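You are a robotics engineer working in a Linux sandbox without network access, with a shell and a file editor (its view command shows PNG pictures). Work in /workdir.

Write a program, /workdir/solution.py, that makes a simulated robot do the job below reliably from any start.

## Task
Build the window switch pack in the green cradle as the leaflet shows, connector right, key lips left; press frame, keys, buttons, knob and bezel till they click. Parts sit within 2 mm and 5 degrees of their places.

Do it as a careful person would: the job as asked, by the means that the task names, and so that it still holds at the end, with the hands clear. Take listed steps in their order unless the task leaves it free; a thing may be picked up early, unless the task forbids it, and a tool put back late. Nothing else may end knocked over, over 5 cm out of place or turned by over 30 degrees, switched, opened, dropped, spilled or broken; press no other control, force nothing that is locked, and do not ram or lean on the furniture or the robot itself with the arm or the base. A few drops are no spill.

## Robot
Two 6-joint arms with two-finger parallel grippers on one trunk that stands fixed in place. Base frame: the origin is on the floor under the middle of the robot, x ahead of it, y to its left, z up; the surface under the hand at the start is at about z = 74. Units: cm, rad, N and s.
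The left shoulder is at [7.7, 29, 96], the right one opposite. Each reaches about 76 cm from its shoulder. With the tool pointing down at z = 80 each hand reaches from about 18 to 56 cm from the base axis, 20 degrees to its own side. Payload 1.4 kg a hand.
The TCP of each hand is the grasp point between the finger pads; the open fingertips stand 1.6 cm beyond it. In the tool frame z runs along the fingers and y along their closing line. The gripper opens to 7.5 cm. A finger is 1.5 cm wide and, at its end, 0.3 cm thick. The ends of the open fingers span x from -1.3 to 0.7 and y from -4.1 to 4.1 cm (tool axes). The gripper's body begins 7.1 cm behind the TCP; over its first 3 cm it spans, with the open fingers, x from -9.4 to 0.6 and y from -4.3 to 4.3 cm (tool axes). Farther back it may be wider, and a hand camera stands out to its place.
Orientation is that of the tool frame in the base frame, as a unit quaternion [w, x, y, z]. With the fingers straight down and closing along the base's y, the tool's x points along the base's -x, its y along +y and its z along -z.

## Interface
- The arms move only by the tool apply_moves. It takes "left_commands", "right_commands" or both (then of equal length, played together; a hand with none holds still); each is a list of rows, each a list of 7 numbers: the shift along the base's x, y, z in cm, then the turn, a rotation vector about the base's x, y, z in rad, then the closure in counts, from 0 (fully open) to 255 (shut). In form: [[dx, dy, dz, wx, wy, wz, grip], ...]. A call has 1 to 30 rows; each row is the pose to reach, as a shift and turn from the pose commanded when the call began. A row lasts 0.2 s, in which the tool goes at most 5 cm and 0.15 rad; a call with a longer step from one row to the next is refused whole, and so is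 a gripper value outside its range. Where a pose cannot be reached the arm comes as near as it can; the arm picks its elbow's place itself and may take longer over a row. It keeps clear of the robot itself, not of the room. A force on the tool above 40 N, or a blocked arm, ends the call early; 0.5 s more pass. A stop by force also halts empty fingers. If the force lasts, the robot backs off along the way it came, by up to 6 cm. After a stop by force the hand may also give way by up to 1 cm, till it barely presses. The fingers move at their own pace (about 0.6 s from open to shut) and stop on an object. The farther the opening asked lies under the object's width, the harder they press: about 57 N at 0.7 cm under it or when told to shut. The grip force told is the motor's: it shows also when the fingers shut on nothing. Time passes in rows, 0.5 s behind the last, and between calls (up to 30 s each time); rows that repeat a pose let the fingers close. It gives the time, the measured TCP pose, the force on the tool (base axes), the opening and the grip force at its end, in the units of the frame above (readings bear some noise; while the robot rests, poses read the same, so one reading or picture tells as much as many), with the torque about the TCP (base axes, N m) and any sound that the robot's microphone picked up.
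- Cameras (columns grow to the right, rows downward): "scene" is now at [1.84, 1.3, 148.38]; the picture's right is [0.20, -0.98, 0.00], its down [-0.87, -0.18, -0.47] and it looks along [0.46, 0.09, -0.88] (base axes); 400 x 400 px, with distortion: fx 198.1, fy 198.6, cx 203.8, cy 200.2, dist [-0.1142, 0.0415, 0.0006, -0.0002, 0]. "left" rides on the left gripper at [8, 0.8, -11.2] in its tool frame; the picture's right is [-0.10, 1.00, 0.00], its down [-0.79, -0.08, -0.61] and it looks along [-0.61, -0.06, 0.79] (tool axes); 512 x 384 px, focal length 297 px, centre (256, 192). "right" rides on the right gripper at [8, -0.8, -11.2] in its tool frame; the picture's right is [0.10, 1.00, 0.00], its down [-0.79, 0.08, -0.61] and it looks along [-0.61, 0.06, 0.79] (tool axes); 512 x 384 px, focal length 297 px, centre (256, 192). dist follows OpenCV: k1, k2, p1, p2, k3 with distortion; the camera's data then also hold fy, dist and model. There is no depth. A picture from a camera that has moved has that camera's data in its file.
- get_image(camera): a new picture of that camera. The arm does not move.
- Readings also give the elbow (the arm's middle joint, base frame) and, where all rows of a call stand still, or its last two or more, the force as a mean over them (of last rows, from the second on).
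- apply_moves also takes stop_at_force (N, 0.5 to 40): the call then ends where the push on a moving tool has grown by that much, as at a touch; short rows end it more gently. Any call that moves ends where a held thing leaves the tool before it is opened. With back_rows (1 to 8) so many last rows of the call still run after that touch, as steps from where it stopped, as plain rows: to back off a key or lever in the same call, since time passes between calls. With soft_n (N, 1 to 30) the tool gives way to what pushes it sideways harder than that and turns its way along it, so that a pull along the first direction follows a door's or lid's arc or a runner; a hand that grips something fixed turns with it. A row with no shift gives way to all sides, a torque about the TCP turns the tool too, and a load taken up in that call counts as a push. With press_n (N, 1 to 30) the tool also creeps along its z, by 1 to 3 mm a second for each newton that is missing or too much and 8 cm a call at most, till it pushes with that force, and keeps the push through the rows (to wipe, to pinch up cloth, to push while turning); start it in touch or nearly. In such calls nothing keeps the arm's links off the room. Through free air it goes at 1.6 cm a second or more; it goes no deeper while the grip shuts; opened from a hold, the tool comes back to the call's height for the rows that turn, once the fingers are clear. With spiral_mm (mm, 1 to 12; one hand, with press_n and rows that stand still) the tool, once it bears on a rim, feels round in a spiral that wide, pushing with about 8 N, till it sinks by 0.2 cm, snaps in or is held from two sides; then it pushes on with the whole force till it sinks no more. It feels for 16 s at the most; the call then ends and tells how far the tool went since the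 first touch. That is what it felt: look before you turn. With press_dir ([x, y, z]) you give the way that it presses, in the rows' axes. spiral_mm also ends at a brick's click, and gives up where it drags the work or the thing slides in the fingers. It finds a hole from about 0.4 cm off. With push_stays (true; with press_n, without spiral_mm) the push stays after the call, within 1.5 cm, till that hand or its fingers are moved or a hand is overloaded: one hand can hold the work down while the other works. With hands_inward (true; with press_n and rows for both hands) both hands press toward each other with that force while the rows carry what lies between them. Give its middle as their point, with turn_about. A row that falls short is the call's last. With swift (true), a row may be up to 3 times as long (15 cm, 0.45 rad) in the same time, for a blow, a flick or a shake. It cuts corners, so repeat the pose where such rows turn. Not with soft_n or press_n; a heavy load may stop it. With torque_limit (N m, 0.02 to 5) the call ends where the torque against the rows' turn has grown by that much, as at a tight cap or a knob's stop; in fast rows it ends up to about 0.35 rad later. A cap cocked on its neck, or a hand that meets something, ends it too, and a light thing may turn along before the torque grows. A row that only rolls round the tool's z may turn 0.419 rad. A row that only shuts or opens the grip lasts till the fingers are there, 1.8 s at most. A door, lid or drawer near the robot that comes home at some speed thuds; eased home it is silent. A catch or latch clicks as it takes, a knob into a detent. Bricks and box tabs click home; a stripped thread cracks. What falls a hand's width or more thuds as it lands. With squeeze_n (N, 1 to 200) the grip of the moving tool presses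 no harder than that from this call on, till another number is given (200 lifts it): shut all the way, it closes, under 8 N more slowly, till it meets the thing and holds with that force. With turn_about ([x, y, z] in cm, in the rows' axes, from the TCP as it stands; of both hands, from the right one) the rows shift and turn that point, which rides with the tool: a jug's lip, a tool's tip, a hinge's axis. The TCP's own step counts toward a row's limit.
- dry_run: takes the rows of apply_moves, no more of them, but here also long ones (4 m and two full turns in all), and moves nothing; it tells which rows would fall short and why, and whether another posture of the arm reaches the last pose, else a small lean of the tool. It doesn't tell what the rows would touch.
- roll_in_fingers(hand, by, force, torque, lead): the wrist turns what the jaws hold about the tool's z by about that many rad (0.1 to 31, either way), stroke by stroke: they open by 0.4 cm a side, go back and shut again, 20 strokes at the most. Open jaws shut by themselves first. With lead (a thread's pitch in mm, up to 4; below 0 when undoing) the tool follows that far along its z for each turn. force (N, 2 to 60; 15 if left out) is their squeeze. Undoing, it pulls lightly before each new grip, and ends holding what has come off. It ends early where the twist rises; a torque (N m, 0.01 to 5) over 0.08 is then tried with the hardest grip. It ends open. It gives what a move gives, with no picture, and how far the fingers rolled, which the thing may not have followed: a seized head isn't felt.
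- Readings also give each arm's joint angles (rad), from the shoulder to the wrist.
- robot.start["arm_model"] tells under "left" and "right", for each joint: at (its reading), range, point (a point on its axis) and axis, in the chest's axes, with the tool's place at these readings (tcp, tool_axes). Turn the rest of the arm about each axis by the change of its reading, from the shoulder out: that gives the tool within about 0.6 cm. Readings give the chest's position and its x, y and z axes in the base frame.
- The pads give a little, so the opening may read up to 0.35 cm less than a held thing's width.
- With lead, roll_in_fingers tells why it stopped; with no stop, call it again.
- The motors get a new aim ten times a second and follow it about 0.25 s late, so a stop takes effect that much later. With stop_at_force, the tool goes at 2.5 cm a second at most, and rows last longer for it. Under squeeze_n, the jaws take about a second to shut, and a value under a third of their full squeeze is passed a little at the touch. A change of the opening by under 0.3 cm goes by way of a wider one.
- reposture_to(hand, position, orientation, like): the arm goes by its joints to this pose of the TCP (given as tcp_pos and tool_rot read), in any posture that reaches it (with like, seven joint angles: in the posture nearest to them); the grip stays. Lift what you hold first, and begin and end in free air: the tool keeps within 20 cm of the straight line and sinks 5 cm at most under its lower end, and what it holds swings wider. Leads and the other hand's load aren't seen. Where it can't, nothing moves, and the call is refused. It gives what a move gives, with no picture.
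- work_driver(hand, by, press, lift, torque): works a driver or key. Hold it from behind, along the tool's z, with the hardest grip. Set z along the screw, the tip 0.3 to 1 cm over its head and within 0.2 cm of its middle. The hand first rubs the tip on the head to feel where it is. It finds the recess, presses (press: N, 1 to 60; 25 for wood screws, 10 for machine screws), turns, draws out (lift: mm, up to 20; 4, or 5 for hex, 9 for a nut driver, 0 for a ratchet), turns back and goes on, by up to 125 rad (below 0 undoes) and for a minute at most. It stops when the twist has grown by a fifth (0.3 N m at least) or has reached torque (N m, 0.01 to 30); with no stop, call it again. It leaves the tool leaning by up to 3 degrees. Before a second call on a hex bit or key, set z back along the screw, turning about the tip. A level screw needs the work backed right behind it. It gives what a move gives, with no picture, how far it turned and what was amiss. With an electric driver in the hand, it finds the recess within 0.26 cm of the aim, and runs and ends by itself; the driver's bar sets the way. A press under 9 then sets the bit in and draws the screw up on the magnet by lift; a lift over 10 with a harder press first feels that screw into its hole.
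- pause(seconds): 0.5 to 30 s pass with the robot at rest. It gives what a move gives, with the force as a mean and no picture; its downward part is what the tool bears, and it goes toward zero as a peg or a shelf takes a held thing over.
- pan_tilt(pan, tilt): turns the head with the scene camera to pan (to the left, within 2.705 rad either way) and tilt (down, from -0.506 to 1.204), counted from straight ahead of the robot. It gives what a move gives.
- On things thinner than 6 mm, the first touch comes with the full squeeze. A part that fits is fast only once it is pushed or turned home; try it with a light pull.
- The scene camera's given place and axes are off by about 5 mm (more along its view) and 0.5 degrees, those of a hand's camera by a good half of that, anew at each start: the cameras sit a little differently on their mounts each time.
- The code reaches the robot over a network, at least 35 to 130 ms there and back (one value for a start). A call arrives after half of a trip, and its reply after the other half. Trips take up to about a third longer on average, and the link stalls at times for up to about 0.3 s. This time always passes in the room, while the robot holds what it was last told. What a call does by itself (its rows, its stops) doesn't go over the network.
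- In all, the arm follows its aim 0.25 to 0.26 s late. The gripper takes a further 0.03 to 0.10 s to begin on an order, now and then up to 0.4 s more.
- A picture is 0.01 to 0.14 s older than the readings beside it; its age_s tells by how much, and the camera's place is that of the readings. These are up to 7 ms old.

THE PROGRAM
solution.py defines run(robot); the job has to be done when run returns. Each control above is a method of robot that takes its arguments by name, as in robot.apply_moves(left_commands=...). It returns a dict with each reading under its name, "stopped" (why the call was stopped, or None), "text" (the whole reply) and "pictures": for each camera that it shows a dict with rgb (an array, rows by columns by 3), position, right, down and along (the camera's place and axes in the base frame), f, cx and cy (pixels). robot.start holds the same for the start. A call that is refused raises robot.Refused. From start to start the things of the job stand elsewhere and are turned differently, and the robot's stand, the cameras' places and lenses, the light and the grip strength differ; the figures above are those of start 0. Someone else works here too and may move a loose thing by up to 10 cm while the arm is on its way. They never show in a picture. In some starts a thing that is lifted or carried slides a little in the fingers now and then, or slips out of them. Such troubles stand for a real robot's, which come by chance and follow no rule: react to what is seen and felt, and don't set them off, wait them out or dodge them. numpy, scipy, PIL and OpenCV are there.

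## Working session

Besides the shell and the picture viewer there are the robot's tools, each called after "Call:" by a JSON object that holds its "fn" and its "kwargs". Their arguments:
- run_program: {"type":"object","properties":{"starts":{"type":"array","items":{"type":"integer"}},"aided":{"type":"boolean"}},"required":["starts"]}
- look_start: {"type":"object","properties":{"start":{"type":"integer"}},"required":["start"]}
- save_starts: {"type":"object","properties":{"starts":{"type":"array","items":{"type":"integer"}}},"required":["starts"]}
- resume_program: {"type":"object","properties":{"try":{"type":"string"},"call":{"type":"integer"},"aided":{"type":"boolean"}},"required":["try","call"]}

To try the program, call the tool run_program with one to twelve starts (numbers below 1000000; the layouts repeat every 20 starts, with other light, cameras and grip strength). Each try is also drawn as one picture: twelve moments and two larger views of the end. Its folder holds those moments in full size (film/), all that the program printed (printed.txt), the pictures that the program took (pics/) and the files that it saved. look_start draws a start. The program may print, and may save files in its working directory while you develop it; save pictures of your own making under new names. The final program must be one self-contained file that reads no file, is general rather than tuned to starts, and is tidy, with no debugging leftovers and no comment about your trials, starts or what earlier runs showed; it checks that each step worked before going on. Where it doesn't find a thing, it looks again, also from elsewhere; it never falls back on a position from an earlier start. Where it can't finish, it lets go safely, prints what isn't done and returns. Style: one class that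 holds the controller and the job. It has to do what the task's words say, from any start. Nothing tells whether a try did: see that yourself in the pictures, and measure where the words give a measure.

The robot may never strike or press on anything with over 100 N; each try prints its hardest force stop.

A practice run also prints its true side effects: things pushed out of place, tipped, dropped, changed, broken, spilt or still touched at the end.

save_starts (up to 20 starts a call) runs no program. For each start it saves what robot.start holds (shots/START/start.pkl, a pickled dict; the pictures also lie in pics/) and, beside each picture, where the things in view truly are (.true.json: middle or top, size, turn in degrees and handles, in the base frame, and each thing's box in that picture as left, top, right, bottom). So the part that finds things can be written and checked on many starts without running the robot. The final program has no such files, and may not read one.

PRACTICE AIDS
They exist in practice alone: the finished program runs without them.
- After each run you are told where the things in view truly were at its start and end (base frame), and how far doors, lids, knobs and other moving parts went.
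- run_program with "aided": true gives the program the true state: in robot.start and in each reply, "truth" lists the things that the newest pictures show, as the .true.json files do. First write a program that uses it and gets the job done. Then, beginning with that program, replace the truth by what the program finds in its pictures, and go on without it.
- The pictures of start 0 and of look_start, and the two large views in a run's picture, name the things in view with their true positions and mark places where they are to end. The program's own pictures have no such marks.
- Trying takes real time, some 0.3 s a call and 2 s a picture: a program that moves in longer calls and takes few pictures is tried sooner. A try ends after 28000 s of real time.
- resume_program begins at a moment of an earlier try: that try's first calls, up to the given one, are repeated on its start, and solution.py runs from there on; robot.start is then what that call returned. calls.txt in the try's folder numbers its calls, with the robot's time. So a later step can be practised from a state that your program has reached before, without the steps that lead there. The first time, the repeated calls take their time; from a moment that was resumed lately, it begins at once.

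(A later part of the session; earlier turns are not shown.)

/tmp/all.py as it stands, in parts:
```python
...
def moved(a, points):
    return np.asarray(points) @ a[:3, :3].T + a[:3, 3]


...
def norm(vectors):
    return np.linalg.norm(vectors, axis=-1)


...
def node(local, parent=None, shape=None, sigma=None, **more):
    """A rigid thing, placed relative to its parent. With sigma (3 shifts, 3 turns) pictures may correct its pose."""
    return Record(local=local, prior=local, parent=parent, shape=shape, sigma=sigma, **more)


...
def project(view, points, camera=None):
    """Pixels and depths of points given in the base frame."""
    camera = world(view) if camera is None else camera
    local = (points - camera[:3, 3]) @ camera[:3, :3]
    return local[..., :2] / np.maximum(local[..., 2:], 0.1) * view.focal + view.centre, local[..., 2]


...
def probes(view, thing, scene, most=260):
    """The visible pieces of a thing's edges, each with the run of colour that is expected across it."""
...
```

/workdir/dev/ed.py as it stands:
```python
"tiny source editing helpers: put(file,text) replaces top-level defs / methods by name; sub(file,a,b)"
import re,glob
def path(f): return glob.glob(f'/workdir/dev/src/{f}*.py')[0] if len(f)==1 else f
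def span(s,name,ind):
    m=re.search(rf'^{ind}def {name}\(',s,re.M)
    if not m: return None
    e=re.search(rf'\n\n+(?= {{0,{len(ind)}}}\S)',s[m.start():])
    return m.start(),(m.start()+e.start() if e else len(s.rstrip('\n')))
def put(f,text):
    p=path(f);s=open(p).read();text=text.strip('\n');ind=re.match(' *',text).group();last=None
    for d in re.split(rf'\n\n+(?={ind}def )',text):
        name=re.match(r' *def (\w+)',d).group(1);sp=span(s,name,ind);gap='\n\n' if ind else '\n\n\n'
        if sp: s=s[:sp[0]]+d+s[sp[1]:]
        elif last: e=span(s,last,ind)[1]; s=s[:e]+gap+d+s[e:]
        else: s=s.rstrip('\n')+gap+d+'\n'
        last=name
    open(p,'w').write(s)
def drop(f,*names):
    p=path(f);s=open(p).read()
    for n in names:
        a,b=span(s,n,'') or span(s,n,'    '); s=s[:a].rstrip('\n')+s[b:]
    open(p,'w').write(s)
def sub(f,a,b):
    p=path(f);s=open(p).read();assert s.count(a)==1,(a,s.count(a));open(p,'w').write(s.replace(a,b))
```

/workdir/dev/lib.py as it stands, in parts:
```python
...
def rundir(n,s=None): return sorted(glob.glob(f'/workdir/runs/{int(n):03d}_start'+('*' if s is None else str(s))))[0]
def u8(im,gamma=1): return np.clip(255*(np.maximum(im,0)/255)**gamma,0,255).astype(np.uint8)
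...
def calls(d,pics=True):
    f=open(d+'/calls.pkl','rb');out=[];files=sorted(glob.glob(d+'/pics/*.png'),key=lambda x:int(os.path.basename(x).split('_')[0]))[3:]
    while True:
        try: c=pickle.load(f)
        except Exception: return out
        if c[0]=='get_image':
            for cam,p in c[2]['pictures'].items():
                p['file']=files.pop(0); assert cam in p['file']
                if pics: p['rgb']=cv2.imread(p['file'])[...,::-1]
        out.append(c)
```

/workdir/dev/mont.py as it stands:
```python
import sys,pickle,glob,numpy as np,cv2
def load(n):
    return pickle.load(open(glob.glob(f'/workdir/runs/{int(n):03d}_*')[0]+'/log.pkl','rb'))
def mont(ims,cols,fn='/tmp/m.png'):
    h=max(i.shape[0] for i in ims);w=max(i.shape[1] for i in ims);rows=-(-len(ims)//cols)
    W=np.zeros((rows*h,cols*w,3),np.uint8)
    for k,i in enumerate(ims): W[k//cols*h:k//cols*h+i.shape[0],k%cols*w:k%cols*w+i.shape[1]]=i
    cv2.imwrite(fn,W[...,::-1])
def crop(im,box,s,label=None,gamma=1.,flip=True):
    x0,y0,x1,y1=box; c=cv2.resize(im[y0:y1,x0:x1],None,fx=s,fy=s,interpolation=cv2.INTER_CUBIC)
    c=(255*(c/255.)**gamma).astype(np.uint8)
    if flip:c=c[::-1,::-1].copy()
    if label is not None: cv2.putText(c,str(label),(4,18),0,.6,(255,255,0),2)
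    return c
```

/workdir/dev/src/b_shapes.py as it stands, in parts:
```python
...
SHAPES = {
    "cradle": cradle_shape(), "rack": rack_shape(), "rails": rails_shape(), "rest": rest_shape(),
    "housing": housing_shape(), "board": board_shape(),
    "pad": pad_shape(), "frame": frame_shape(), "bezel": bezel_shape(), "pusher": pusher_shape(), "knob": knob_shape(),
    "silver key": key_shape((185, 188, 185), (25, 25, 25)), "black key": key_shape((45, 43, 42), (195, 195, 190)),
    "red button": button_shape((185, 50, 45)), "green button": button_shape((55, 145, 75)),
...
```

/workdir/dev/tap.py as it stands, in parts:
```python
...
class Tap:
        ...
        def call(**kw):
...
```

```bash
cd /workdir/runs; wc 014_start10/log.txt; cut -c1-170 014_start10/log.txt | grep -v 'stock cpu\|+ new' | head -70
```

```text
  191  2015 12153 014_start10/log.txt
 look#7 t=10.8 cpu=0.1 r[ 0.  0. -0. -0. -0. -0.] *cra0.83
 look#9 t=22.0 cpu=0.1 r[-0.   0.4 -0.   0.1  0.1 -0. ] *cra0.93
 look#11 t=27.8 cpu=0.3 r[ 0.   0.3 -0.1  0.2 -0.1 -0. ] *cra0.93
 look#13 t=32.3 cpu=0.2 r[-0.1 -0.4  0.3 -0.3 -0.1 -0.1] *cra0.96
 look#15 t=39.2 cpu=0.6 l[ 0.3 -0.1 -0.1 -0.  -0.1  0. ] *cra0.93 pad0.24
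   - lost pad@[-3.6 18.9  2.3]2/16 s0.24x166
 look#17 t=43.7 cpu=0.3 l[-0.2  0.3 -0.6 -0.1 -0.1 -0.1] *cra0.90
 look#19 t=47.9 cpu=0.4 l[-0.2 -0.1  0.5  0.   0.1  0.1] *cra0.95 fra0.18 rai0.49
   - lost frame@[-21.  -15.3   1.1]2/0 s0.18x44
 look#21 t=53.5 cpu=0.3 l[-0.1 -0.1  0.1 -0.1  0.1 -0.1] *cra0.92 rai0.40
 look#23 t=58.3 cpu=0.1 l[ 0.6 -0.7 -0.4 -0.1  0.2  0.1] 
 look#25 t=61.3 cpu=0.2 l[ 0.8 -0.6 -0.6 -0.   0.1  0. ] rai0.24
 look#27 t=65.7 cpu=0.0 r[-0.2 -0.6  0.2  0.1 -0.1  0. ] 
 look#29 t=69.6 cpu=0.3 r[ 0.7  0.3 -0.4 -0.   0.  -0. ] pad0.05
   - lost pad@[40.9 -8.1  0. ]-127/10 s0.05x104
 look#31 t=74.9 cpu=0.2 r[ 0.2  0.1 -1.3 -0.6 -0.3 -0.1] res0.15
 look#33 t=78.8 cpu=0.2 r[ 0.6  0.1 -1.9 -0.3 -0.3 -0.2] res0.06
 look#35 t=81.9 cpu=0.4 r[-0.8 -0.5 -0.4 -0.3  0.2 -0. ] bez0.56
 look#37 t=85.2 cpu=0.1 l[-0.1 -0.1 -0.2 -0.1  0.1  0.1] 
missing ['pad']
===== housing 37
plan housing@[-22.2  10.2   0. ]1/0 s0.00x0 ('right', 20, 1.2, False)
 look#39 t=91.7 cpu=0.2 r[-0.1  0.9  0.1 -0.   0.1  0. ] *hou0.90 rai0.50
   settle#40 [ 0.1 -0.6  0.1] 0.3
   settle#41 [-3.8 -1.  -2.3] 2 [-0.5 -0.6 -1.1] 0.4
 look#46 t=102.7 cpu=0.2 r[-0.1  1.2  1.  -0.   0.1  0.1] *hou0.75 rai0.44 held[ 0.   0.1  0.8  0.5 -0.  -0.1]
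gap 4.91 5.0
 look#51 t=119.0 cpu=0.5 l[-0.5  0.1 -0.2 -0.   0.1 -0.2] r[ 0.4  0.1 -0.  -0.1  0.1  0.1] *cra0.72 *hou0.68 sil0.10 held[-0.1 -0.  -0.1 -0.4  0.2  0. ]
   settle#52 [-3.3 -0.8 -1.5] 3 [-0.5 -0.3 -0.7] 0.8
 look#57 t=125.2 cpu=0.4 l[-0.6  0.1 -0.9 -0.1  0.1 -0. ] r[ 0.8  0.6  0.5 -0.   0.1  0. ] *cra0.73 *hou0.67 boa0.49 sil0.22 held[-0.2 -0.  -0.1  0.1 -0.  -0. ]
   settle#57 [-0.4 -0.2 -1.6] 1.2
   settle#57 [-0.4 -0.2 -1.6] 4 [-0.6 -0.4 -1.3] 1.1
 look#63 t=130.4 cpu=0.4 l[-0.3  0.  -0.8 -0.1  0.  -0. ] r[ 0.6  0.4  0.3 -0.   0.1  0.1] *cra0.75 *hou0.67 boa0.49 sil0.24 held[-0. -0. -0. -0. -0.  0.]
   settle#63 [-0.2  0.  -1.7] 1.5
   settle#63 [-0.2  0.  -1.7] 2 [-0.5 -0.1 -1.2] 0.7
 look#67 t=133.3 cpu=0.4 l[-0.2  0.  -0.9 -0.1 -0.   0. ] r[0.5 0.3 0.3 0.  0.2 0. ] *cra0.75 *hou0.68 boa0.50 sil0.23 held[-0. -0. -0.  0.  0.  0.]
   settle#67 [-0.3  0.2 -1.8] 1.3
sunk [-0.4 -1.5  1.9 -0.5  0.3 -0. ]
press 2 70 [ 1.1 -0.8  0.9 -0.2 -0.  -0. ] 1.9
 look#72 t=137.9 cpu=0.5 l[-0.2  0.1 -1.  -0.1 -0.   0. ] r[ 0.4  0.4  0.2  0.   0.3 -0. ] *hou0.75 boa0.46 sil0.22 held[ 0.   0.  -0.   0.1 -0.1  0.1]
seen [ 0.  -0.2  1.6 -0.2 -0.   0.1] ([46.0, -35.2, 75.7], -90.0, 0, [74.8, 76.6])
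 look#76 t=141.9 cpu=0.5 l[-0.2  0.4 -0.7 -0.1  0.  -0. ] r[ 0.7 -0.   0.2  0.1  0.1  0. ] *hou0.80 boa0.45 kno0.35
BUILT housing [ 0.1  0.   1.5  0.1 -0.  -0. ] 0.8 ([46.0, -35.2, 75.7], -90.0, 0, [74.8, 76.6])
===== board 76
plan board@[-20.    0.9   1.3]-9/0 s0.45x157 ('right', 10, 0.5, False)
 look#79 t=151.1 cpu=0.1 r[ 0.3  0.5 -0.3 -0.2  0.2 -0.1] *boa0.94 rai0.51
   settle#80 [-3.4 -0.5 -4.1] 1 [-0.6  0.3 -3.7] 0.5
   settle#82 [-1.3 -1.9 -4.1] 1 [-0.   1.4 -3.8] 0.8
 look#86 t=160.6 cpu=0.2 r[ 0.7  0.4  0.2 -0.   0.2 -0. ] *boa0.88 held[ 0.7 -0.1  0.6 -0.4 -0.1 -0.3]
gap 4.28 4.4
 look#91 t=174.7 cpu=0.5 l[-0.2 -0.4 -0.5 -0.1  0.1  0. ] r[ 0.1  0.2  0.  -0.   0.2  0. ] *cra0.87 *hou0.65 *boa0.85 kno0.51 held[-0.2 -0.  -0.3  0.   0.   0. ]
   settle#92 [-1.4 -0.1 -3.3] 0.9
 look#94 t=177.5 cpu=0.5 l[-0.2 -0.3 -0.4 -0.1  0.  -0.1] r[ 1.  -0.1 -0.1 -0.1  0.2  0. ] *cra0.80 *hou0.42 *boa0.75 held[-0.   0.   0.  -0.1  0.1  0. ]
   settle#94 [-0.8 -0.8 -3.7] 3.1
   settle#95 [-1.1 -0.2 -2.6] 4 [-1.9 -0.3 -3.8] 1.0
 look#101 t=184.1 cpu=0.5 l[-0.5 -0.4 -0.2 -0.   0.1 -0.1] r[ 0.  -0.1  0.2 -0.3  0.2 -0.1] *cra0.80 *hou0.45 *boa0.80 held[ 0.1 -0.   0.1  0.  -0.   0. ]
   settle#101 [-1.5  0.9 -4. ] 2.1
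   settle#102 [-2.1  0.  -3.2] 1 [-1.7 -0.2 -3.8] 0.9
 look#105 t=187.4 cpu=0.5 l[-0.3 -0.4 -0.1 -0.  -0.  -0.1] r[-0.6 -0.1  0.  -0.2  0.3 -0.1] *cra0.81 *hou0.47 *boa0.77 held[ 0.  0.  0.  0.  0. -0.]
   settle#105 [-1.1  0.7 -4. ] 2.2
   settle#106 [-1.6  0.6 -3. ] 1 [-1.9  0.5 -3.6] 1.0
 look#109 t=190.7 cpu=0.6 l[-0.3 -0.6 -0.2 -0.1 -0.   0. ] r[ 0.2 -0.2 -0.2 -0.   0.1  0. ] *cra0.80 *hou0.45 *boa0.77 held[-0. -0. -0. -0.  0.  0.]
   settle#109 [-1.3  0.1 -3.9] 1.6
sunk [ 0.  -0.  12.7 -0.3  0.   0. ]
press 2 112 [-1.2  0.2 11.4 -0.2  0.   0.2] 12.9
 look#114 t=195.8 cpu=0.5 l[-0.3 -0.5 -0.  -0.1 -0.  -0. ] r[ 0.1  0.1  0.5 -0.3  0.2  0. ] hou0.45 *boa0.75 held[-0.   0.  -0.1 -0.   0.  -0. ]
seen [ 0.2  0.4 11.9 -0.4 -0.1  0.1] ([46.0, -34.5, 76.4], -90.0, 0, [76.3, 76.5])
 look#118 t=199.9 cpu=0.6 l[-0.1 -0.6  0.1 -0.1 -0.   0. ] r[ 0.3  0.4  0.6 -0.1  0.1 -0. ] *boa0.90 kno0.34
BUILT board [-0.4  0.3  2.3 -0.   0.1  0.7] 0.9 ([46.0, -34.5, 75.5], -90.0, 0, [75.4, 75.6])
===== pad 118
```

```bash
cd /workdir/runs; sed -n '/===== pad/,$p' 014_start10/log.txt | grep -v 'stock cpu\|+ new\|settle\|look#\|\^\^' | cut -c1-130; tail -12 014_start10/log.txt | grep look | cut -c1-170; cat > ../dev/show.py <<'EOF'
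"show.py run start call[:kind[:zoom]] ... : crops of the pictures of those looks, around the named (or held) thing; suffix + overlays edges"
from lib import *
C=calls(rundir(sys.argv[1],sys.argv[2]),False);ims=[];S=int(os.environ.get('S',380))
for a in sys.argv[3:]:
    ov=a.endswith('+');a=a.rstrip('+').split(':');i=[i for i,c in enumerate(C) if c[0]=='mark' and c[1]['tag']=='look' and c[1]['n']>=int(a[0])][0];m=C[i][1]
    th=[t for t in m['things'] if (t['kind'].startswith(a[1]) if len(a)>1 and a[1] else t['held'])];th=min(th,key=lambda t:norm(t['pose'][:3,3]-m['bench'][:3,3])-99*t['held']) if th else None
    for c,cam in zip(C[i-len(m['cams']):i],m['cams']):
        p=list(c[2]['pictures'].values())[0];im=cv2.imread(p['file']);v=Record(focal=p['f'],centre=np.array([255.5,191.5]))
        if th:
            sh=SHAPES[th['kind']];px,d=project(v,moved(th['pose'],(sh.low+sh.high)/2),cam);r=(float(a[2]) if len(a)>2 else norm(sh.high-sh.low)*.5+.8)*297/d
        else: px,r=np.array([256,192.]),256
        k=S/2/r;M=np.array([[-k,0,S/2+k*px[0]],[0,-k,S/2+k*px[1]]]);o=u8(cv2.warpAffine(im,M,(S,S),flags=cv2.INTER_CUBIC).astype(float),float(os.environ.get('G',.75)))
        if ov:
            v.local=cam;v.parent=None;v.usable=np.ones((384,512),np.float32);sc=[node(t['pose'],shape=SHAPES[t['kind']]) for t in m['things']]
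            for t in sc:
                q=probes(v,t,sc)
                for x,dd in zip(q.pixel,q.along) if q else []: cv2.line(o,*[tuple(((M@np.r_[x+s*dd*.22,1])*16).astype(int)) for s in(1,-1)],(0,0,255),1,cv2.LINE_AA,4)
        cv2.putText(o,str(m['n']),(3,15),0,.5,(0,255,255));ims.append(o)
w=min(len(ims),1560//S);ims+=[0*ims[0]]*(-len(ims)%w);cv2.imwrite('/tmp/m.png',np.vstack([np.hstack(ims[i:i+w]) for i in range(0,len(ims),w)]))
EOF
cd ../dev; python show.py 14 10 76:hou+ 114:boa 190:fra 219:pus:3+
```

```text
===== pad 118
plan pad@[-22.   -8.7   1.2]1/0 s0.00x0 ('right', 10, 0.4, False)
   - lost knob@[-17.4 -18.5   0.7]-180/90 s0.08x15
gap 4.28 4.44
sunk [-0.2 -0.9 10.  -0.4  0.1  0.2]
press 2 142 [-0.9 -0.5  8.5 -0.2  0.   0.1] 10.0
seen [-0.2 -0.1  8.9 -0.4  0.   0.3] ([46.0, -34.5, 76.5], -90.0, 0, [76.3, 76.7])
BUILT pad [-0.4 -0.6  1.5 -0.2  0.   0.3] 0.95 ([45.9, -34.5, 75.8], -90.0, 0, [75.6, 76.0])
===== frame 148
plan frame@[-21.2 -15.4   0.8]2/0 s0.00x0 ('right', 10, 0.4, False)
gap 4.9 5.04
sunk [-0.2 -1.9  7.3 -0.9  0.  -0.4]
   ! 173 apply_moves {'heard': 'snap'}
press 2 174 [-0.3 -0.2  2.  -0.2  0.  -0.1] 3.3
press 6 176 [-0.1 -0.4  1.4 -0.2  0.  -0.2] 3.2
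press 11 178 [ 0.8 -1.1  0.6 -0.4 -0.  -0.4] 3.1
press 17 180 [ 0.7 -2.9 -1.1 -0.6  0.1 -0.4] 2.9
press 24 182 [-0.7 -5.2 -3.9 -1.1  0.1 -0.2] 2.8
seen [ 0.3  0.4  2.3  0.1 -0.  -0.2] ([46.0, -34.5, 76.7], -90.0, 0, [76.0, 77.4])
BUILT frame [ 0.   0.2  2.4  0.2  0.  -0.1] 0.83 ([46.0, -34.5, 76.7], -90.0, 0, [76.0, 77.4])
===== pusher 188
plan pusher@[  0.2 -14.9  -0.1]125/2 s0.97x73 ('right', 9, 0.4, False)
plan pusher@[10.8 -9.5 -0. ]101/0 s0.00x0 ('right', 10, 0.5, False)
plan pusher@[ 19.6 -21.2  -0. ]63/0 s0.00x0 ('right', 10, 0.5, False)
plan pusher@[ 28.4 -16.8  -0. ]-160/0 s0.00x0 ('right', 10, 0.5, False)
   - lost silver key@[10.9 -1.  -0. ]-1/0 s0.40x32
gap 0.68 0.8
Traceback (most recent call last):
  File "solution.py", line 1790, in run
    point=b.insert(plan,step);L('sunk',b.rel(arm,step))
  File "solution.py", line 1720, in insert
    self.check_hold(arm, self.arms, guides, 0.3)
  File "solution.py", line 1630, in check_hold
    raise Setback(f"the {thing.kind} has slipped")
<run_path>.Setback: the pusher has slipped

 look#217 t=364.2 cpu=0.3 l[-0. -0.  0.  0. -0. -0.] r[-0.1 -0.3  0.5  0.2  0.1 -0. ] *cra0.77 *pus0.45 *fra0.87 held[0. 0. 0. 0. 0. 0.]
 look#219 t=364.2 cpu=0.3 l[ 0. -0.  0.  0.  0. -0.] r[-0.1 -0.3  0.4  0.1  0.1 -0. ] *cra0.77 *pus0.53 hou0.53 *fra0.88 held[-3.3  2.   3.1 -0.   2.8 -0.6]
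```

View /tmp/m.png

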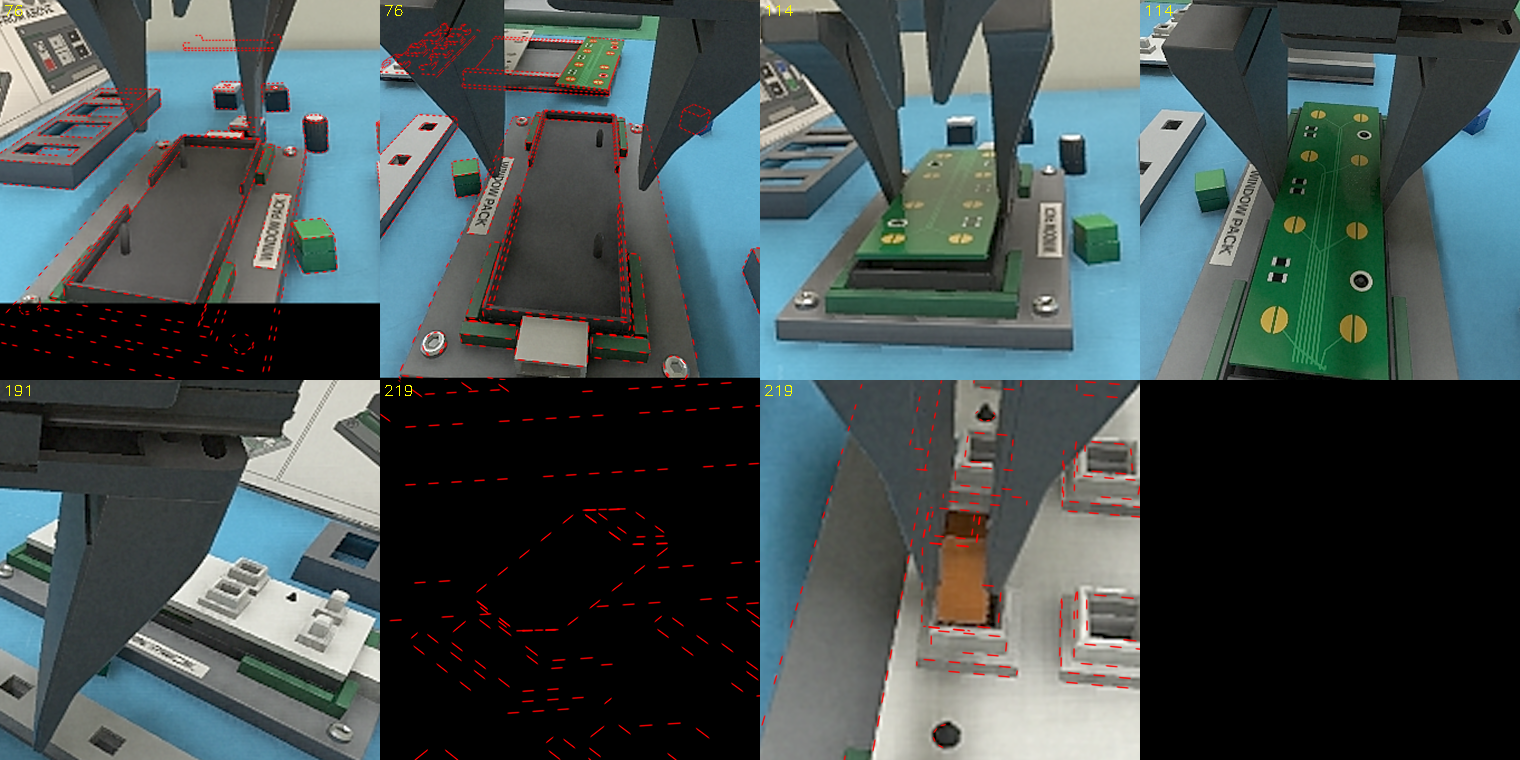

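```bash
cd /workdir/dev; wc -l src/*.py tap.py e11.py ed.py
```

```text
   150 src/a_geo.py
   193 src/b_shapes.py
   190 src/c_vis.py
   201 src/d_find.py
   121 src/e_kin.py
    25 src/e_lgrip.py
   226 src/f_move.py
   345 src/g_see.py
    79 src/h_plan.py
   199 src/i_job.py
    46 tap.py
    24 e11.py
    24 ed.py
  1823 total
```

```bash
cd /workdir/dev; cat src/a_geo.py src/b_shapes.py
```

```text
"""Builds the window switch pack in its cradle.

Lengths are in cm, angles in rad unless a name or a comment says degrees. A pose is a 4 x 4 matrix. A part's own frame
has x toward the connector, y toward the pins and z up, with the origin in the middle of its underside.
"""
import functools
import itertools
from types import SimpleNamespace as Record

import cv2
import numpy as np
from numpy.lib.stride_tricks import sliding_window_view
from scipy import fft, ndimage


# ---------------------------------------------------------------------------------------------------------- poses

def rotation(vector):
    return cv2.Rodrigues(np.array(vector, float))[0]


def rotvec(matrix):
    """Rotation vector of a rotation matrix, exact for tiny angles too."""
    half = np.array([matrix[2, 1] - matrix[1, 2], matrix[0, 2] - matrix[2, 0], matrix[1, 0] - matrix[0, 1]]) / 2
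    sine, cosine = np.sqrt(half @ half), (np.trace(matrix) - 1) / 2
    if sine > 1e-6:
        return half * np.arctan2(sine, cosine) / sine
    return half if cosine > 0 else cv2.Rodrigues(np.array(matrix))[0].ravel()


def pose(position=(0, 0, 0), turn=(0, 0, 0)):
    """Pose from a position and a rotation vector or matrix."""
    result = np.eye(4)
    result[:3, :3] = rotation(turn) if np.ndim(turn) == 1 else turn
    result[:3, 3] = position
    return result


def inverse(a):
    return pose(-a[:3, 3] @ a[:3, :3], a[:3, :3].T)


def moved(a, points):
    return np.asarray(points) @ a[:3, :3].T + a[:3, 3]


def carried(poses, points):
    """Like moved, for many poses at once."""
    return points @ np.swapaxes(poses[..., :3, :3], -1, -2) + poses[..., None, :3, 3]


def offset(a, b):
    """Shift and turn that lead from pose a to pose b, in the axes of a."""
    return np.concatenate([(b[:3, 3] - a[:3, 3]) @ a[:3, :3], rotvec(a[:3, :3].T @ b[:3, :3])])


def raised(a, height):
    return pose((0, 0, height)) @ a


def heading(a):
    return np.arctan2(a[1, 0], a[0, 0])


def norm(vectors):
    return np.linalg.norm(vectors, axis=-1)


def unit(vectors):
    return vectors / (norm(vectors)[..., None] + 1e-12)


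def squared_up(matrix):
    left, _, right = np.linalg.svd(matrix)
    return left @ right


def quaternion_matrix(quaternion):
    vector = np.array(quaternion[1:], float)
    return rotation(unit(vector) * 2 * np.arctan2(norm(vector), quaternion[0]))


def node(local, parent=None, shape=None, sigma=None, **more):
    """A rigid thing, placed relative to its parent. With sigma (3 shifts, 3 turns) pictures may correct its pose."""
    return Record(local=local, prior=local, parent=parent, shape=shape, sigma=sigma, **more)


def world(thing):
    return thing.local if thing.parent is None else world(thing.parent) @ thing.local


def lineage(thing):
    return [] if thing is None else [thing] + lineage(thing.parent)


def among(thing, things):
    return any(thing is other for other in things)


# --------------------------------------------------------------------------------------------------------- shapes

def solid(lower, upper, colour, probed=True):
    """Convex solid between two rings of points. The edges of a probed one are looked for in pictures."""
    lower, upper = np.array(lower, float), np.array(upper, float)
    corners = np.vstack([lower, upper])
    pairs = [(i, (i + 1) % len(lower)) for i in range(len(lower))]
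    faces = [lower, upper] + [np.array([lower[i], lower[j], upper[j], upper[i]]) for i, j in pairs]
    normals = unit(np.array([np.cross(face, np.roll(face, -1, 0)).sum(0) for face in faces]))
    centres = np.array([face.mean(0) for face in faces])
    normals *= np.sign(((centres - corners.mean(0)) * normals).sum(1))[:, None]
    edges = [(upper[i], upper[j]) for i, j in pairs]
    if norm(upper[0] - lower[0]) > 0.03:
        edges += [(lower[i], lower[j]) for i, j in pairs] + list(zip(lower, upper))
    return Record(corners=corners, normals=normals, levels=(normals * centres).sum(1),
                  colour=np.array(colour, np.float32), edges=edges if probed else [])


def prism(outline, z0, z1, colour, probed=True):
    return solid([(x, y, z0) for x, y in outline], [(x, y, z1) for x, y in outline], colour, probed)


def block(x0, x1, y0, y1, z0, z1, colour, probed=True):
    return prism([(x0, y0), (x1, y0), (x1, y1), (x0, y1)], z0, z1, colour, probed)


def slab(half_x, half_y, z0, z1, colour, x=0.0, y=0.0, probed=True):
    return block(x - half_x, x + half_x, y - half_y, y + half_y, z0, z1, colour, probed)


def disc(x, y, radius, z0, z1, colour, sides=10, probed=True):
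    angles = np.arange(sides) * 2 * np.pi / sides
    radius *= 2 / (1 + np.cos(np.pi / sides))
    return prism(np.c_[x + radius * np.cos(angles), y + radius * np.sin(angles)], z0, z1, colour, probed)


def shape_of(solids, piece=0.45):
    """Joins solids, and cuts their edges into the short pieces that are looked for in pictures."""
    starts, steps = [np.zeros((0, 3))], [np.zeros((0, 3))]
    for a, b in (edge for part in solids for edge in part.edges):
        count = max(1, round(norm(b - a) / piece))
        starts.append(a + (np.arange(count)[:, None] + 0.5) / count * (b - a))
        steps.append(np.tile((b - a) / count, (count, 1)))
    corners = np.vstack([part.corners for part in solids])
    return Record(solids=solids, mids=np.vstack(starts), spans=np.vstack(steps), low=corners.min(0),
                  high=corners.max(0))



def box_corners(shape):
    return np.array(list(itertools.product(*zip(shape.low, shape.high))))

# ------------------------------------------------------------------------------------------- the parts of the job

TABLE = 74.0
PLATE = 0.7
MAT = (80, 160, 205)
BOTH = (1, -1)
CORNERS = list(itertools.product(BOTH, BOTH))
KEY_COLUMN, BUTTON_COLUMN, ROW = 2.1, 5.8, 1.2
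PINS = [(4.2, 1.4), (-4.2, 1.4)]


def cradle_shape():
    def wall(x0, x1, y0, y1, cut_x, cut_y):
        foot = [(x0, y0), (x1, y0), (x1, y1), (x0, y1)]
        top = [(x0 + cut_x, y0 + cut_y), (x1, y0 + cut_y), (x1, y1), (x0 + cut_x, y1)]
        green = (55, 115, 65)
        return [prism(foot, 0, 0.45, green), solid([(*p, 0.45) for p in foot], [(*p, 0.62) for p in top], green)]

    solids = [block(-8.41, 9.24, -4.83, 4.83, -PLATE, 0, (125, 125, 125)),
              block(-3.13, 3.13, -4.58, -3.64, 0, 0.02, (210, 210, 200)), *wall(-7.5, -8.08, -3.14, 3.14, -0.12, 0)]
    for sy in BOTH:
        solids += wall(7.5, 8.08, sy * 1.27, sy * 3.14, 0.12, 0)
    for sx, sy in CORNERS:
        solids += wall(sx * 4.03, sx * 7.5, sy * 2.56, sy * 3.14, 0, sy * 0.12)
        solids.append(disc(0.38 + sx * 7.85, sy * 4.02, 0.38, 0.08, 0.18, (185, 185, 180)))
    return shape_of(solids)


def rack_shape():
    holes = [slab(0.47, 0.47, 0.85, 0.855, (70, 70, 70), x) for x in (-6, -2, 2, 6)]
    return shape_of([slab(7.63, 1.42, 0, 0.85, (185, 187, 187))] + holes)


def rails_shape():
    return shape_of([slab(6.2, 6.55, 0, 0.3, (110, 110, 110))] + [slab(0.4, 6.55, 0.3, 1.27, (185, 187, 187), s * 5.2) for s in BOTH])


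def rest_shape():
    return shape_of([slab(5.7, 2.4, 0, 0.3, (110, 110, 110))] + [slab(0.5, 2.4, 0.3, 0.97, (185, 187, 187), s * 5.2) for s in BOTH])


def housing_shape():
    grey = (60, 58, 60)
    solids = [slab(7.45, 2.5, 0, 0.42, grey), block(7.45, 8.88, -1.12, 1.12, 0, 0.84, (200, 197, 187))]
    solids += [block(sx * 7.29, sx * 7.45, -2.5, 2.5, 0.42, 1.04, grey) for sx in BOTH]
    solids += [block(sx * 1.52, sx * 7.29, sy * 2.34, sy * 2.5, 0.42, 1.04, grey) for sx, sy in CORNERS]
    return shape_of(solids + [disc(x, y, 0.15, 0.42, 1.75, grey, 6, False) for x, y in PINS])


def board_shape():
    solids = [slab(7.1, 2.2, 0, 0.16, (35, 120, 55))]
    for x, y in PINS:
        solids += [disc(x, y, 0.39, 0.16, 0.165, (205, 210, 200)), disc(x, y, 0.23, 0.16, 0.17, (30, 30, 30), 8)]
    for (sx, sy), x in itertools.product(CORNERS, (KEY_COLUMN, BUTTON_COLUMN)):
        solids.append(disc(sx * x, sy * ROW, 0.425, 0.16, 0.165, (205, 170, 60)))
    return shape_of(solids)


def pad_shape():
    beige = (215, 207, 187)
    solids = [slab(7.11, 2.22, 0, 0.25, beige)] + [disc(x, y, 0.22, 0.25, 0.255, (40, 40, 40), 8) for x, y in PINS]
    for (sx, sy), x in itertools.product(CORNERS, (KEY_COLUMN, BUTTON_COLUMN)):
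        solids.append(disc(sx * x, sy * ROW, 0.435, 0.25, 0.43, beige))
    return shape_of(solids)


def frame_shape():
    white = (225, 222, 210)
    solids = [slab(7.41, 2.52, 0.25, 0.5, white), slab(7.05, 2.15, 0, 0.25, white, probed=False)]
    solids += [disc(x, y, 0.22, 0.5, 0.505, (50, 50, 50), 8) for x, y in PINS]
    for sx, sy in CORNERS:
        post, socket = (sx * BUTTON_COLUMN, sy * ROW), (sx * KEY_COLUMN, sy * ROW)
        solids += [slab(0.545, 0.545, 0.5, 0.87, white, *post), slab(0.28, 0.28, 0.87, 1.43, white, *post),
                   slab(0.84, 0.84, 0.5, 0.76, white, *socket), slab(0.625, 0.625, 0.76, 1.27, white, *socket),
                   slab(0.465, 0.465, 1.27, 1.275, (70, 70, 65), *socket)]
    return shape_of(solids)


def bezel_shape():
    grey = (78, 78, 82)
    solids = [block(-0.6, 0.6, -2.22, 2.22, 1.15, 1.46, grey)]
    for s in BOTH:
        solids += [block(s * 3.58, s * 4.96, -2.22, 2.22, 1.15, 1.46, grey),
                   block(s * 6.63, s * 7.8, -2.22, 2.22, 1.15, 1.46, grey),
                   block(-7.8, 7.8, s * 2.22, s * 2.87, 1.15, 1.46, grey),
                   block(-7.8, 7.8, s * 2.6, s * 2.87, 0, 1.15, grey), block(s * 7.55, s * 7.8, -2.6, 2.6, 0, 1.15, grey)]
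    solids += [block(sx * 4.96, sx * 6.63, sy * 2.04, sy * 2.22, 1.15, 1.46, grey) for sx, sy in CORNERS]
    return shape_of(solids)


def pusher_shape():
    rings = [[(sx * half, sy * half, z) for sx, sy in ((1, 1), (-1, 1), (-1, -1), (1, -1))]
             for half, z in ((0.32, 0), (0.4, 0.08), (0.4, 1.92), (0.32, 2))]
    return shape_of([solid(a, b, (235, 135, 65)) for a, b in zip(rings, rings[1:])], 0.35)


def key_shape(cap, mark):
    def on_cap(outline, lift):
        return [(x, y, 1.72 - 0.09 * x + lift) for x, y in outline]

    rim, arrow = [(-1.4, -0.92), (1.08, -0.92), (1.08, 0.92), (-1.4, 0.92)], [(-0.85, 0), (-0.26, -0.36), (-0.26, 0.36)]
    return shape_of([slab(1.1, 0.95, 0, 1.5, (32, 42, 50)), solid(on_cap(rim, -0.3), on_cap(rim, 0), cap),
                     solid(on_cap(arrow, 0), on_cap(arrow, 0.005), mark)], 0.35)


def button_shape(colour):
    return shape_of([slab(0.7, 0.7, 0, 1.48, colour)], 0.35)


def knob_shape():
    black = (35, 42, 48)
    return shape_of([disc(0, 0, 0.68, 0, 1.0, black, 14), disc(0, 0, 0.74, 1.0, 1.9, black, 14),
                     disc(0, 0, 0.57, 1.98, 2.0, (165, 165, 165), 12)], 0.35)


def finger_shape(side):
    def ring(up, inner, outer):
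        back = -FINGER_HALF - 0.85 * up
        return [(x, side * y, FINGER_END - up) for x, y in ((FINGER_HALF, inner), (FINGER_HALF, outer), (back, outer), (back, inner))]

    rings = [ring(*section) for section in FINGER_SECTIONS]
    return shape_of([solid(a, b, (60, 62, 62), k < 2) for k, (a, b) in enumerate(zip(rings, rings[1:]))])


FINGER_END, FINGER_HALF = 1.4, 0.65
FINGERTIP = np.array([0, 0, FINGER_END - 0.3])
FINGER_SECTIONS = np.array([(0, -0.01, 0.268), (2.63, 0.065, 0.753), (6.46, 0.314, 2.33), (8.7, 0.32, 2.33)])
FINGERS = [finger_shape(side) for side in BOTH]
FINGER_SKIN = np.array([(x, y, FINGER_END - up) for up in (0, 0.4, 0.8, 1.3, 2, 2.8, 4, 5.5)
                        for x in np.linspace(FINGER_HALF, -FINGER_HALF - 0.85 * up, int(3.6 + min(up, 3) * 1.4))
                        for y in (0, np.interp(up, FINGER_SECTIONS[:, 0], FINGER_SECTIONS[:, 2]))])
KNUCKLES = np.array([(x, y * half, z) for x, half, z in ((-9.4, 4.3, -7.1), (9.5, 2, -10)) for y in np.linspace(-1, 1, 5)])
HAND_SPHERES = np.array([(x, y, -8.6, 3.2) for x in (-7, -2) for y in (-3.4, 3.4)]
                        + [(-4.4, 0, -13, 4), (-4.4, 0, -17, 4.5), (3.5, 0, -12.5, 1.6), (8.3, 0, -11.6, 1.9)])
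PALM = shape_of([block(-9.4, 0.6, -4.3, 4.3, -9.6, -6.2, (60, 62, 62), False),
                 disc(-4.4, 0, 3, -20, -9.6, (60, 62, 62), 8, False)])
SHAPES = {
    "cradle": cradle_shape(), "rack": rack_shape(), "rails": rails_shape(), "rest": rest_shape(),
    "housing": housing_shape(), "board": board_shape(),
    "pad": pad_shape(), "frame": frame_shape(), "bezel": bezel_shape(), "pusher": pusher_shape(), "knob": knob_shape(),
    "silver key": key_shape((185, 188, 185), (25, 25, 25)), "black key": key_shape((45, 43, 42), (195, 195, 190)),
    "red button": button_shape((185, 50, 45)), "green button": button_shape((55, 145, 75)),
    "blue button": button_shape((55, 85, 175)),
    "leaflet": shape_of([block(-21.5, 21.5, 0, 12, -1, 30, (205, 200, 188), False)]),
    "chest": shape_of([block(-12, 16.5, -42, 42, 79, 85.3, (60, 60, 60), False)]),
}

STANDS = ["rack", "rails", "rest"]
LONG = ["housing", "board", "pad", "frame", "bezel"]

# The leaflet's steps: the part, the part that guides it, its place, how far over that place it first meets something,
# and whether it clicks.
STEPS = [Record(kind=kind, base=base, seat=pose((x, y, PLATE + z)), entry=entry, clicks=clicks) for kind, base, x, y, z, entry, clicks in [
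    ("housing", "cradle", 0, 0, 0, 0.62, False),
    ("board", "housing", 0, 0, 0.42, 1.33, False),
    ("pad", "housing", 0, 0, 0.58, 1.17, False),
    ("frame", "housing", 0, 0, 0.79, 0.96, True),
    *[("pusher", "frame", sx * KEY_COLUMN, sy * ROW, 1.0, 1.06, False) for sx in (-1, 1) for sy in BOTH],
    *[("silver key", "frame", -KEY_COLUMN, sy * ROW, 1.55, 0.55, True) for sy in BOTH],
    *[("black key", "frame", KEY_COLUMN, sy * ROW, 1.55, 0.55, True) for sy in BOTH],
    ("red button", "frame", -BUTTON_COLUMN, -ROW, 1.66, 0.56, True),
    ("knob", "frame", -BUTTON_COLUMN, ROW, 1.66, 0.56, True),
    ("green button", "frame", BUTTON_COLUMN, -ROW, 1.66, 0.56, True),
    ("blue button", "frame", BUTTON_COLUMN, ROW, 1.66, 0.56, True),
    ("bezel", "housing", 0, 0, 0.65, 0.65, True),
]]

# Where a part is taken from above: x, the directions (degrees from x) that the hand may face, the width between the
# fingers, the height of the top there, and how deep the fingertips go below it. With the first of these it is built in.
ALONG, ACROSS_IT, ALL_ROUND = (0, 180), (90, 270), (0, 90, 180, 270)
HANDLES = {
    "housing": [((-2.5, 2.5), ALONG, 5.0, 1.04, [0.7]), ((-5.8, 5.8), ALONG, 5.0, 1.04, [0.75]),
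                ((-7.37,), ACROSS_IT, 0.16, 1.04, [0.55]), ((8.08,), ACROSS_IT, 1.59, 1.04, [0.58])],
    "board": [((0,), ALONG, 4.4, 0.16, [0.55, 0.35, 0.16]), ((-5.8, -3, 3, 5.8), ALONG, 4.4, 0.16, [0.55, 0.16])],
    "pad": [((0,), ALONG, 4.44, 0.25, [0.6, 0.4, 0.25]), ((-5.8, -3, 3, 5.8), ALONG, 4.44, 0.25, [0.6, 0.25])],
    "frame": [((0,), ALONG, 5.04, 0.5, [0.62, 0.45]), ((-4, 4), ALONG, 5.04, 0.5, [0.62, 0.45])],
    "bezel": [((0,), ALONG, 5.74, 1.46, [0.9]), ((-6, -3, 3, 6), ALONG, 5.74, 1.46, [1.0]),
              ((-4.27, 0, 4.27), ACROSS_IT, 1.3, 1.46, [0.8])],
    "pusher": [((0,), ALL_ROUND, 0.8, 2.0, [0.75])],
    "key": [((0,), ALONG, 1.88, 1.72, [0.8])],
    "button": [((0,), ALL_ROUND, 1.4, 1.48, [0.85])],
    "knob": [((0,), range(0, 360, 15), 1.48, 2.0, [0.9])],
}

# The faces that a small part may lie on, as turns from upright, each with the angle (degrees) after which it looks the same.
ON_SIDE, ON_END, ON_TOP = rotation((np.pi / 2, 0, 0)), rotation((0, np.pi / 2, 0)), rotation((np.pi, 0, 0))
LIES = {
    "pusher": [(np.eye(3), 90), (ON_END, 180)],
    "knob": [(np.eye(3), 15), (ON_END, 360), (ON_TOP, 15)],
    "button": [(np.eye(3), 90), (ON_END, 360), (ON_TOP, 90)],
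    "key": [(turn, 360) for turn in (np.eye(3), ON_SIDE, ON_SIDE.T, ON_END, ON_END.T, ON_TOP)],
}
```

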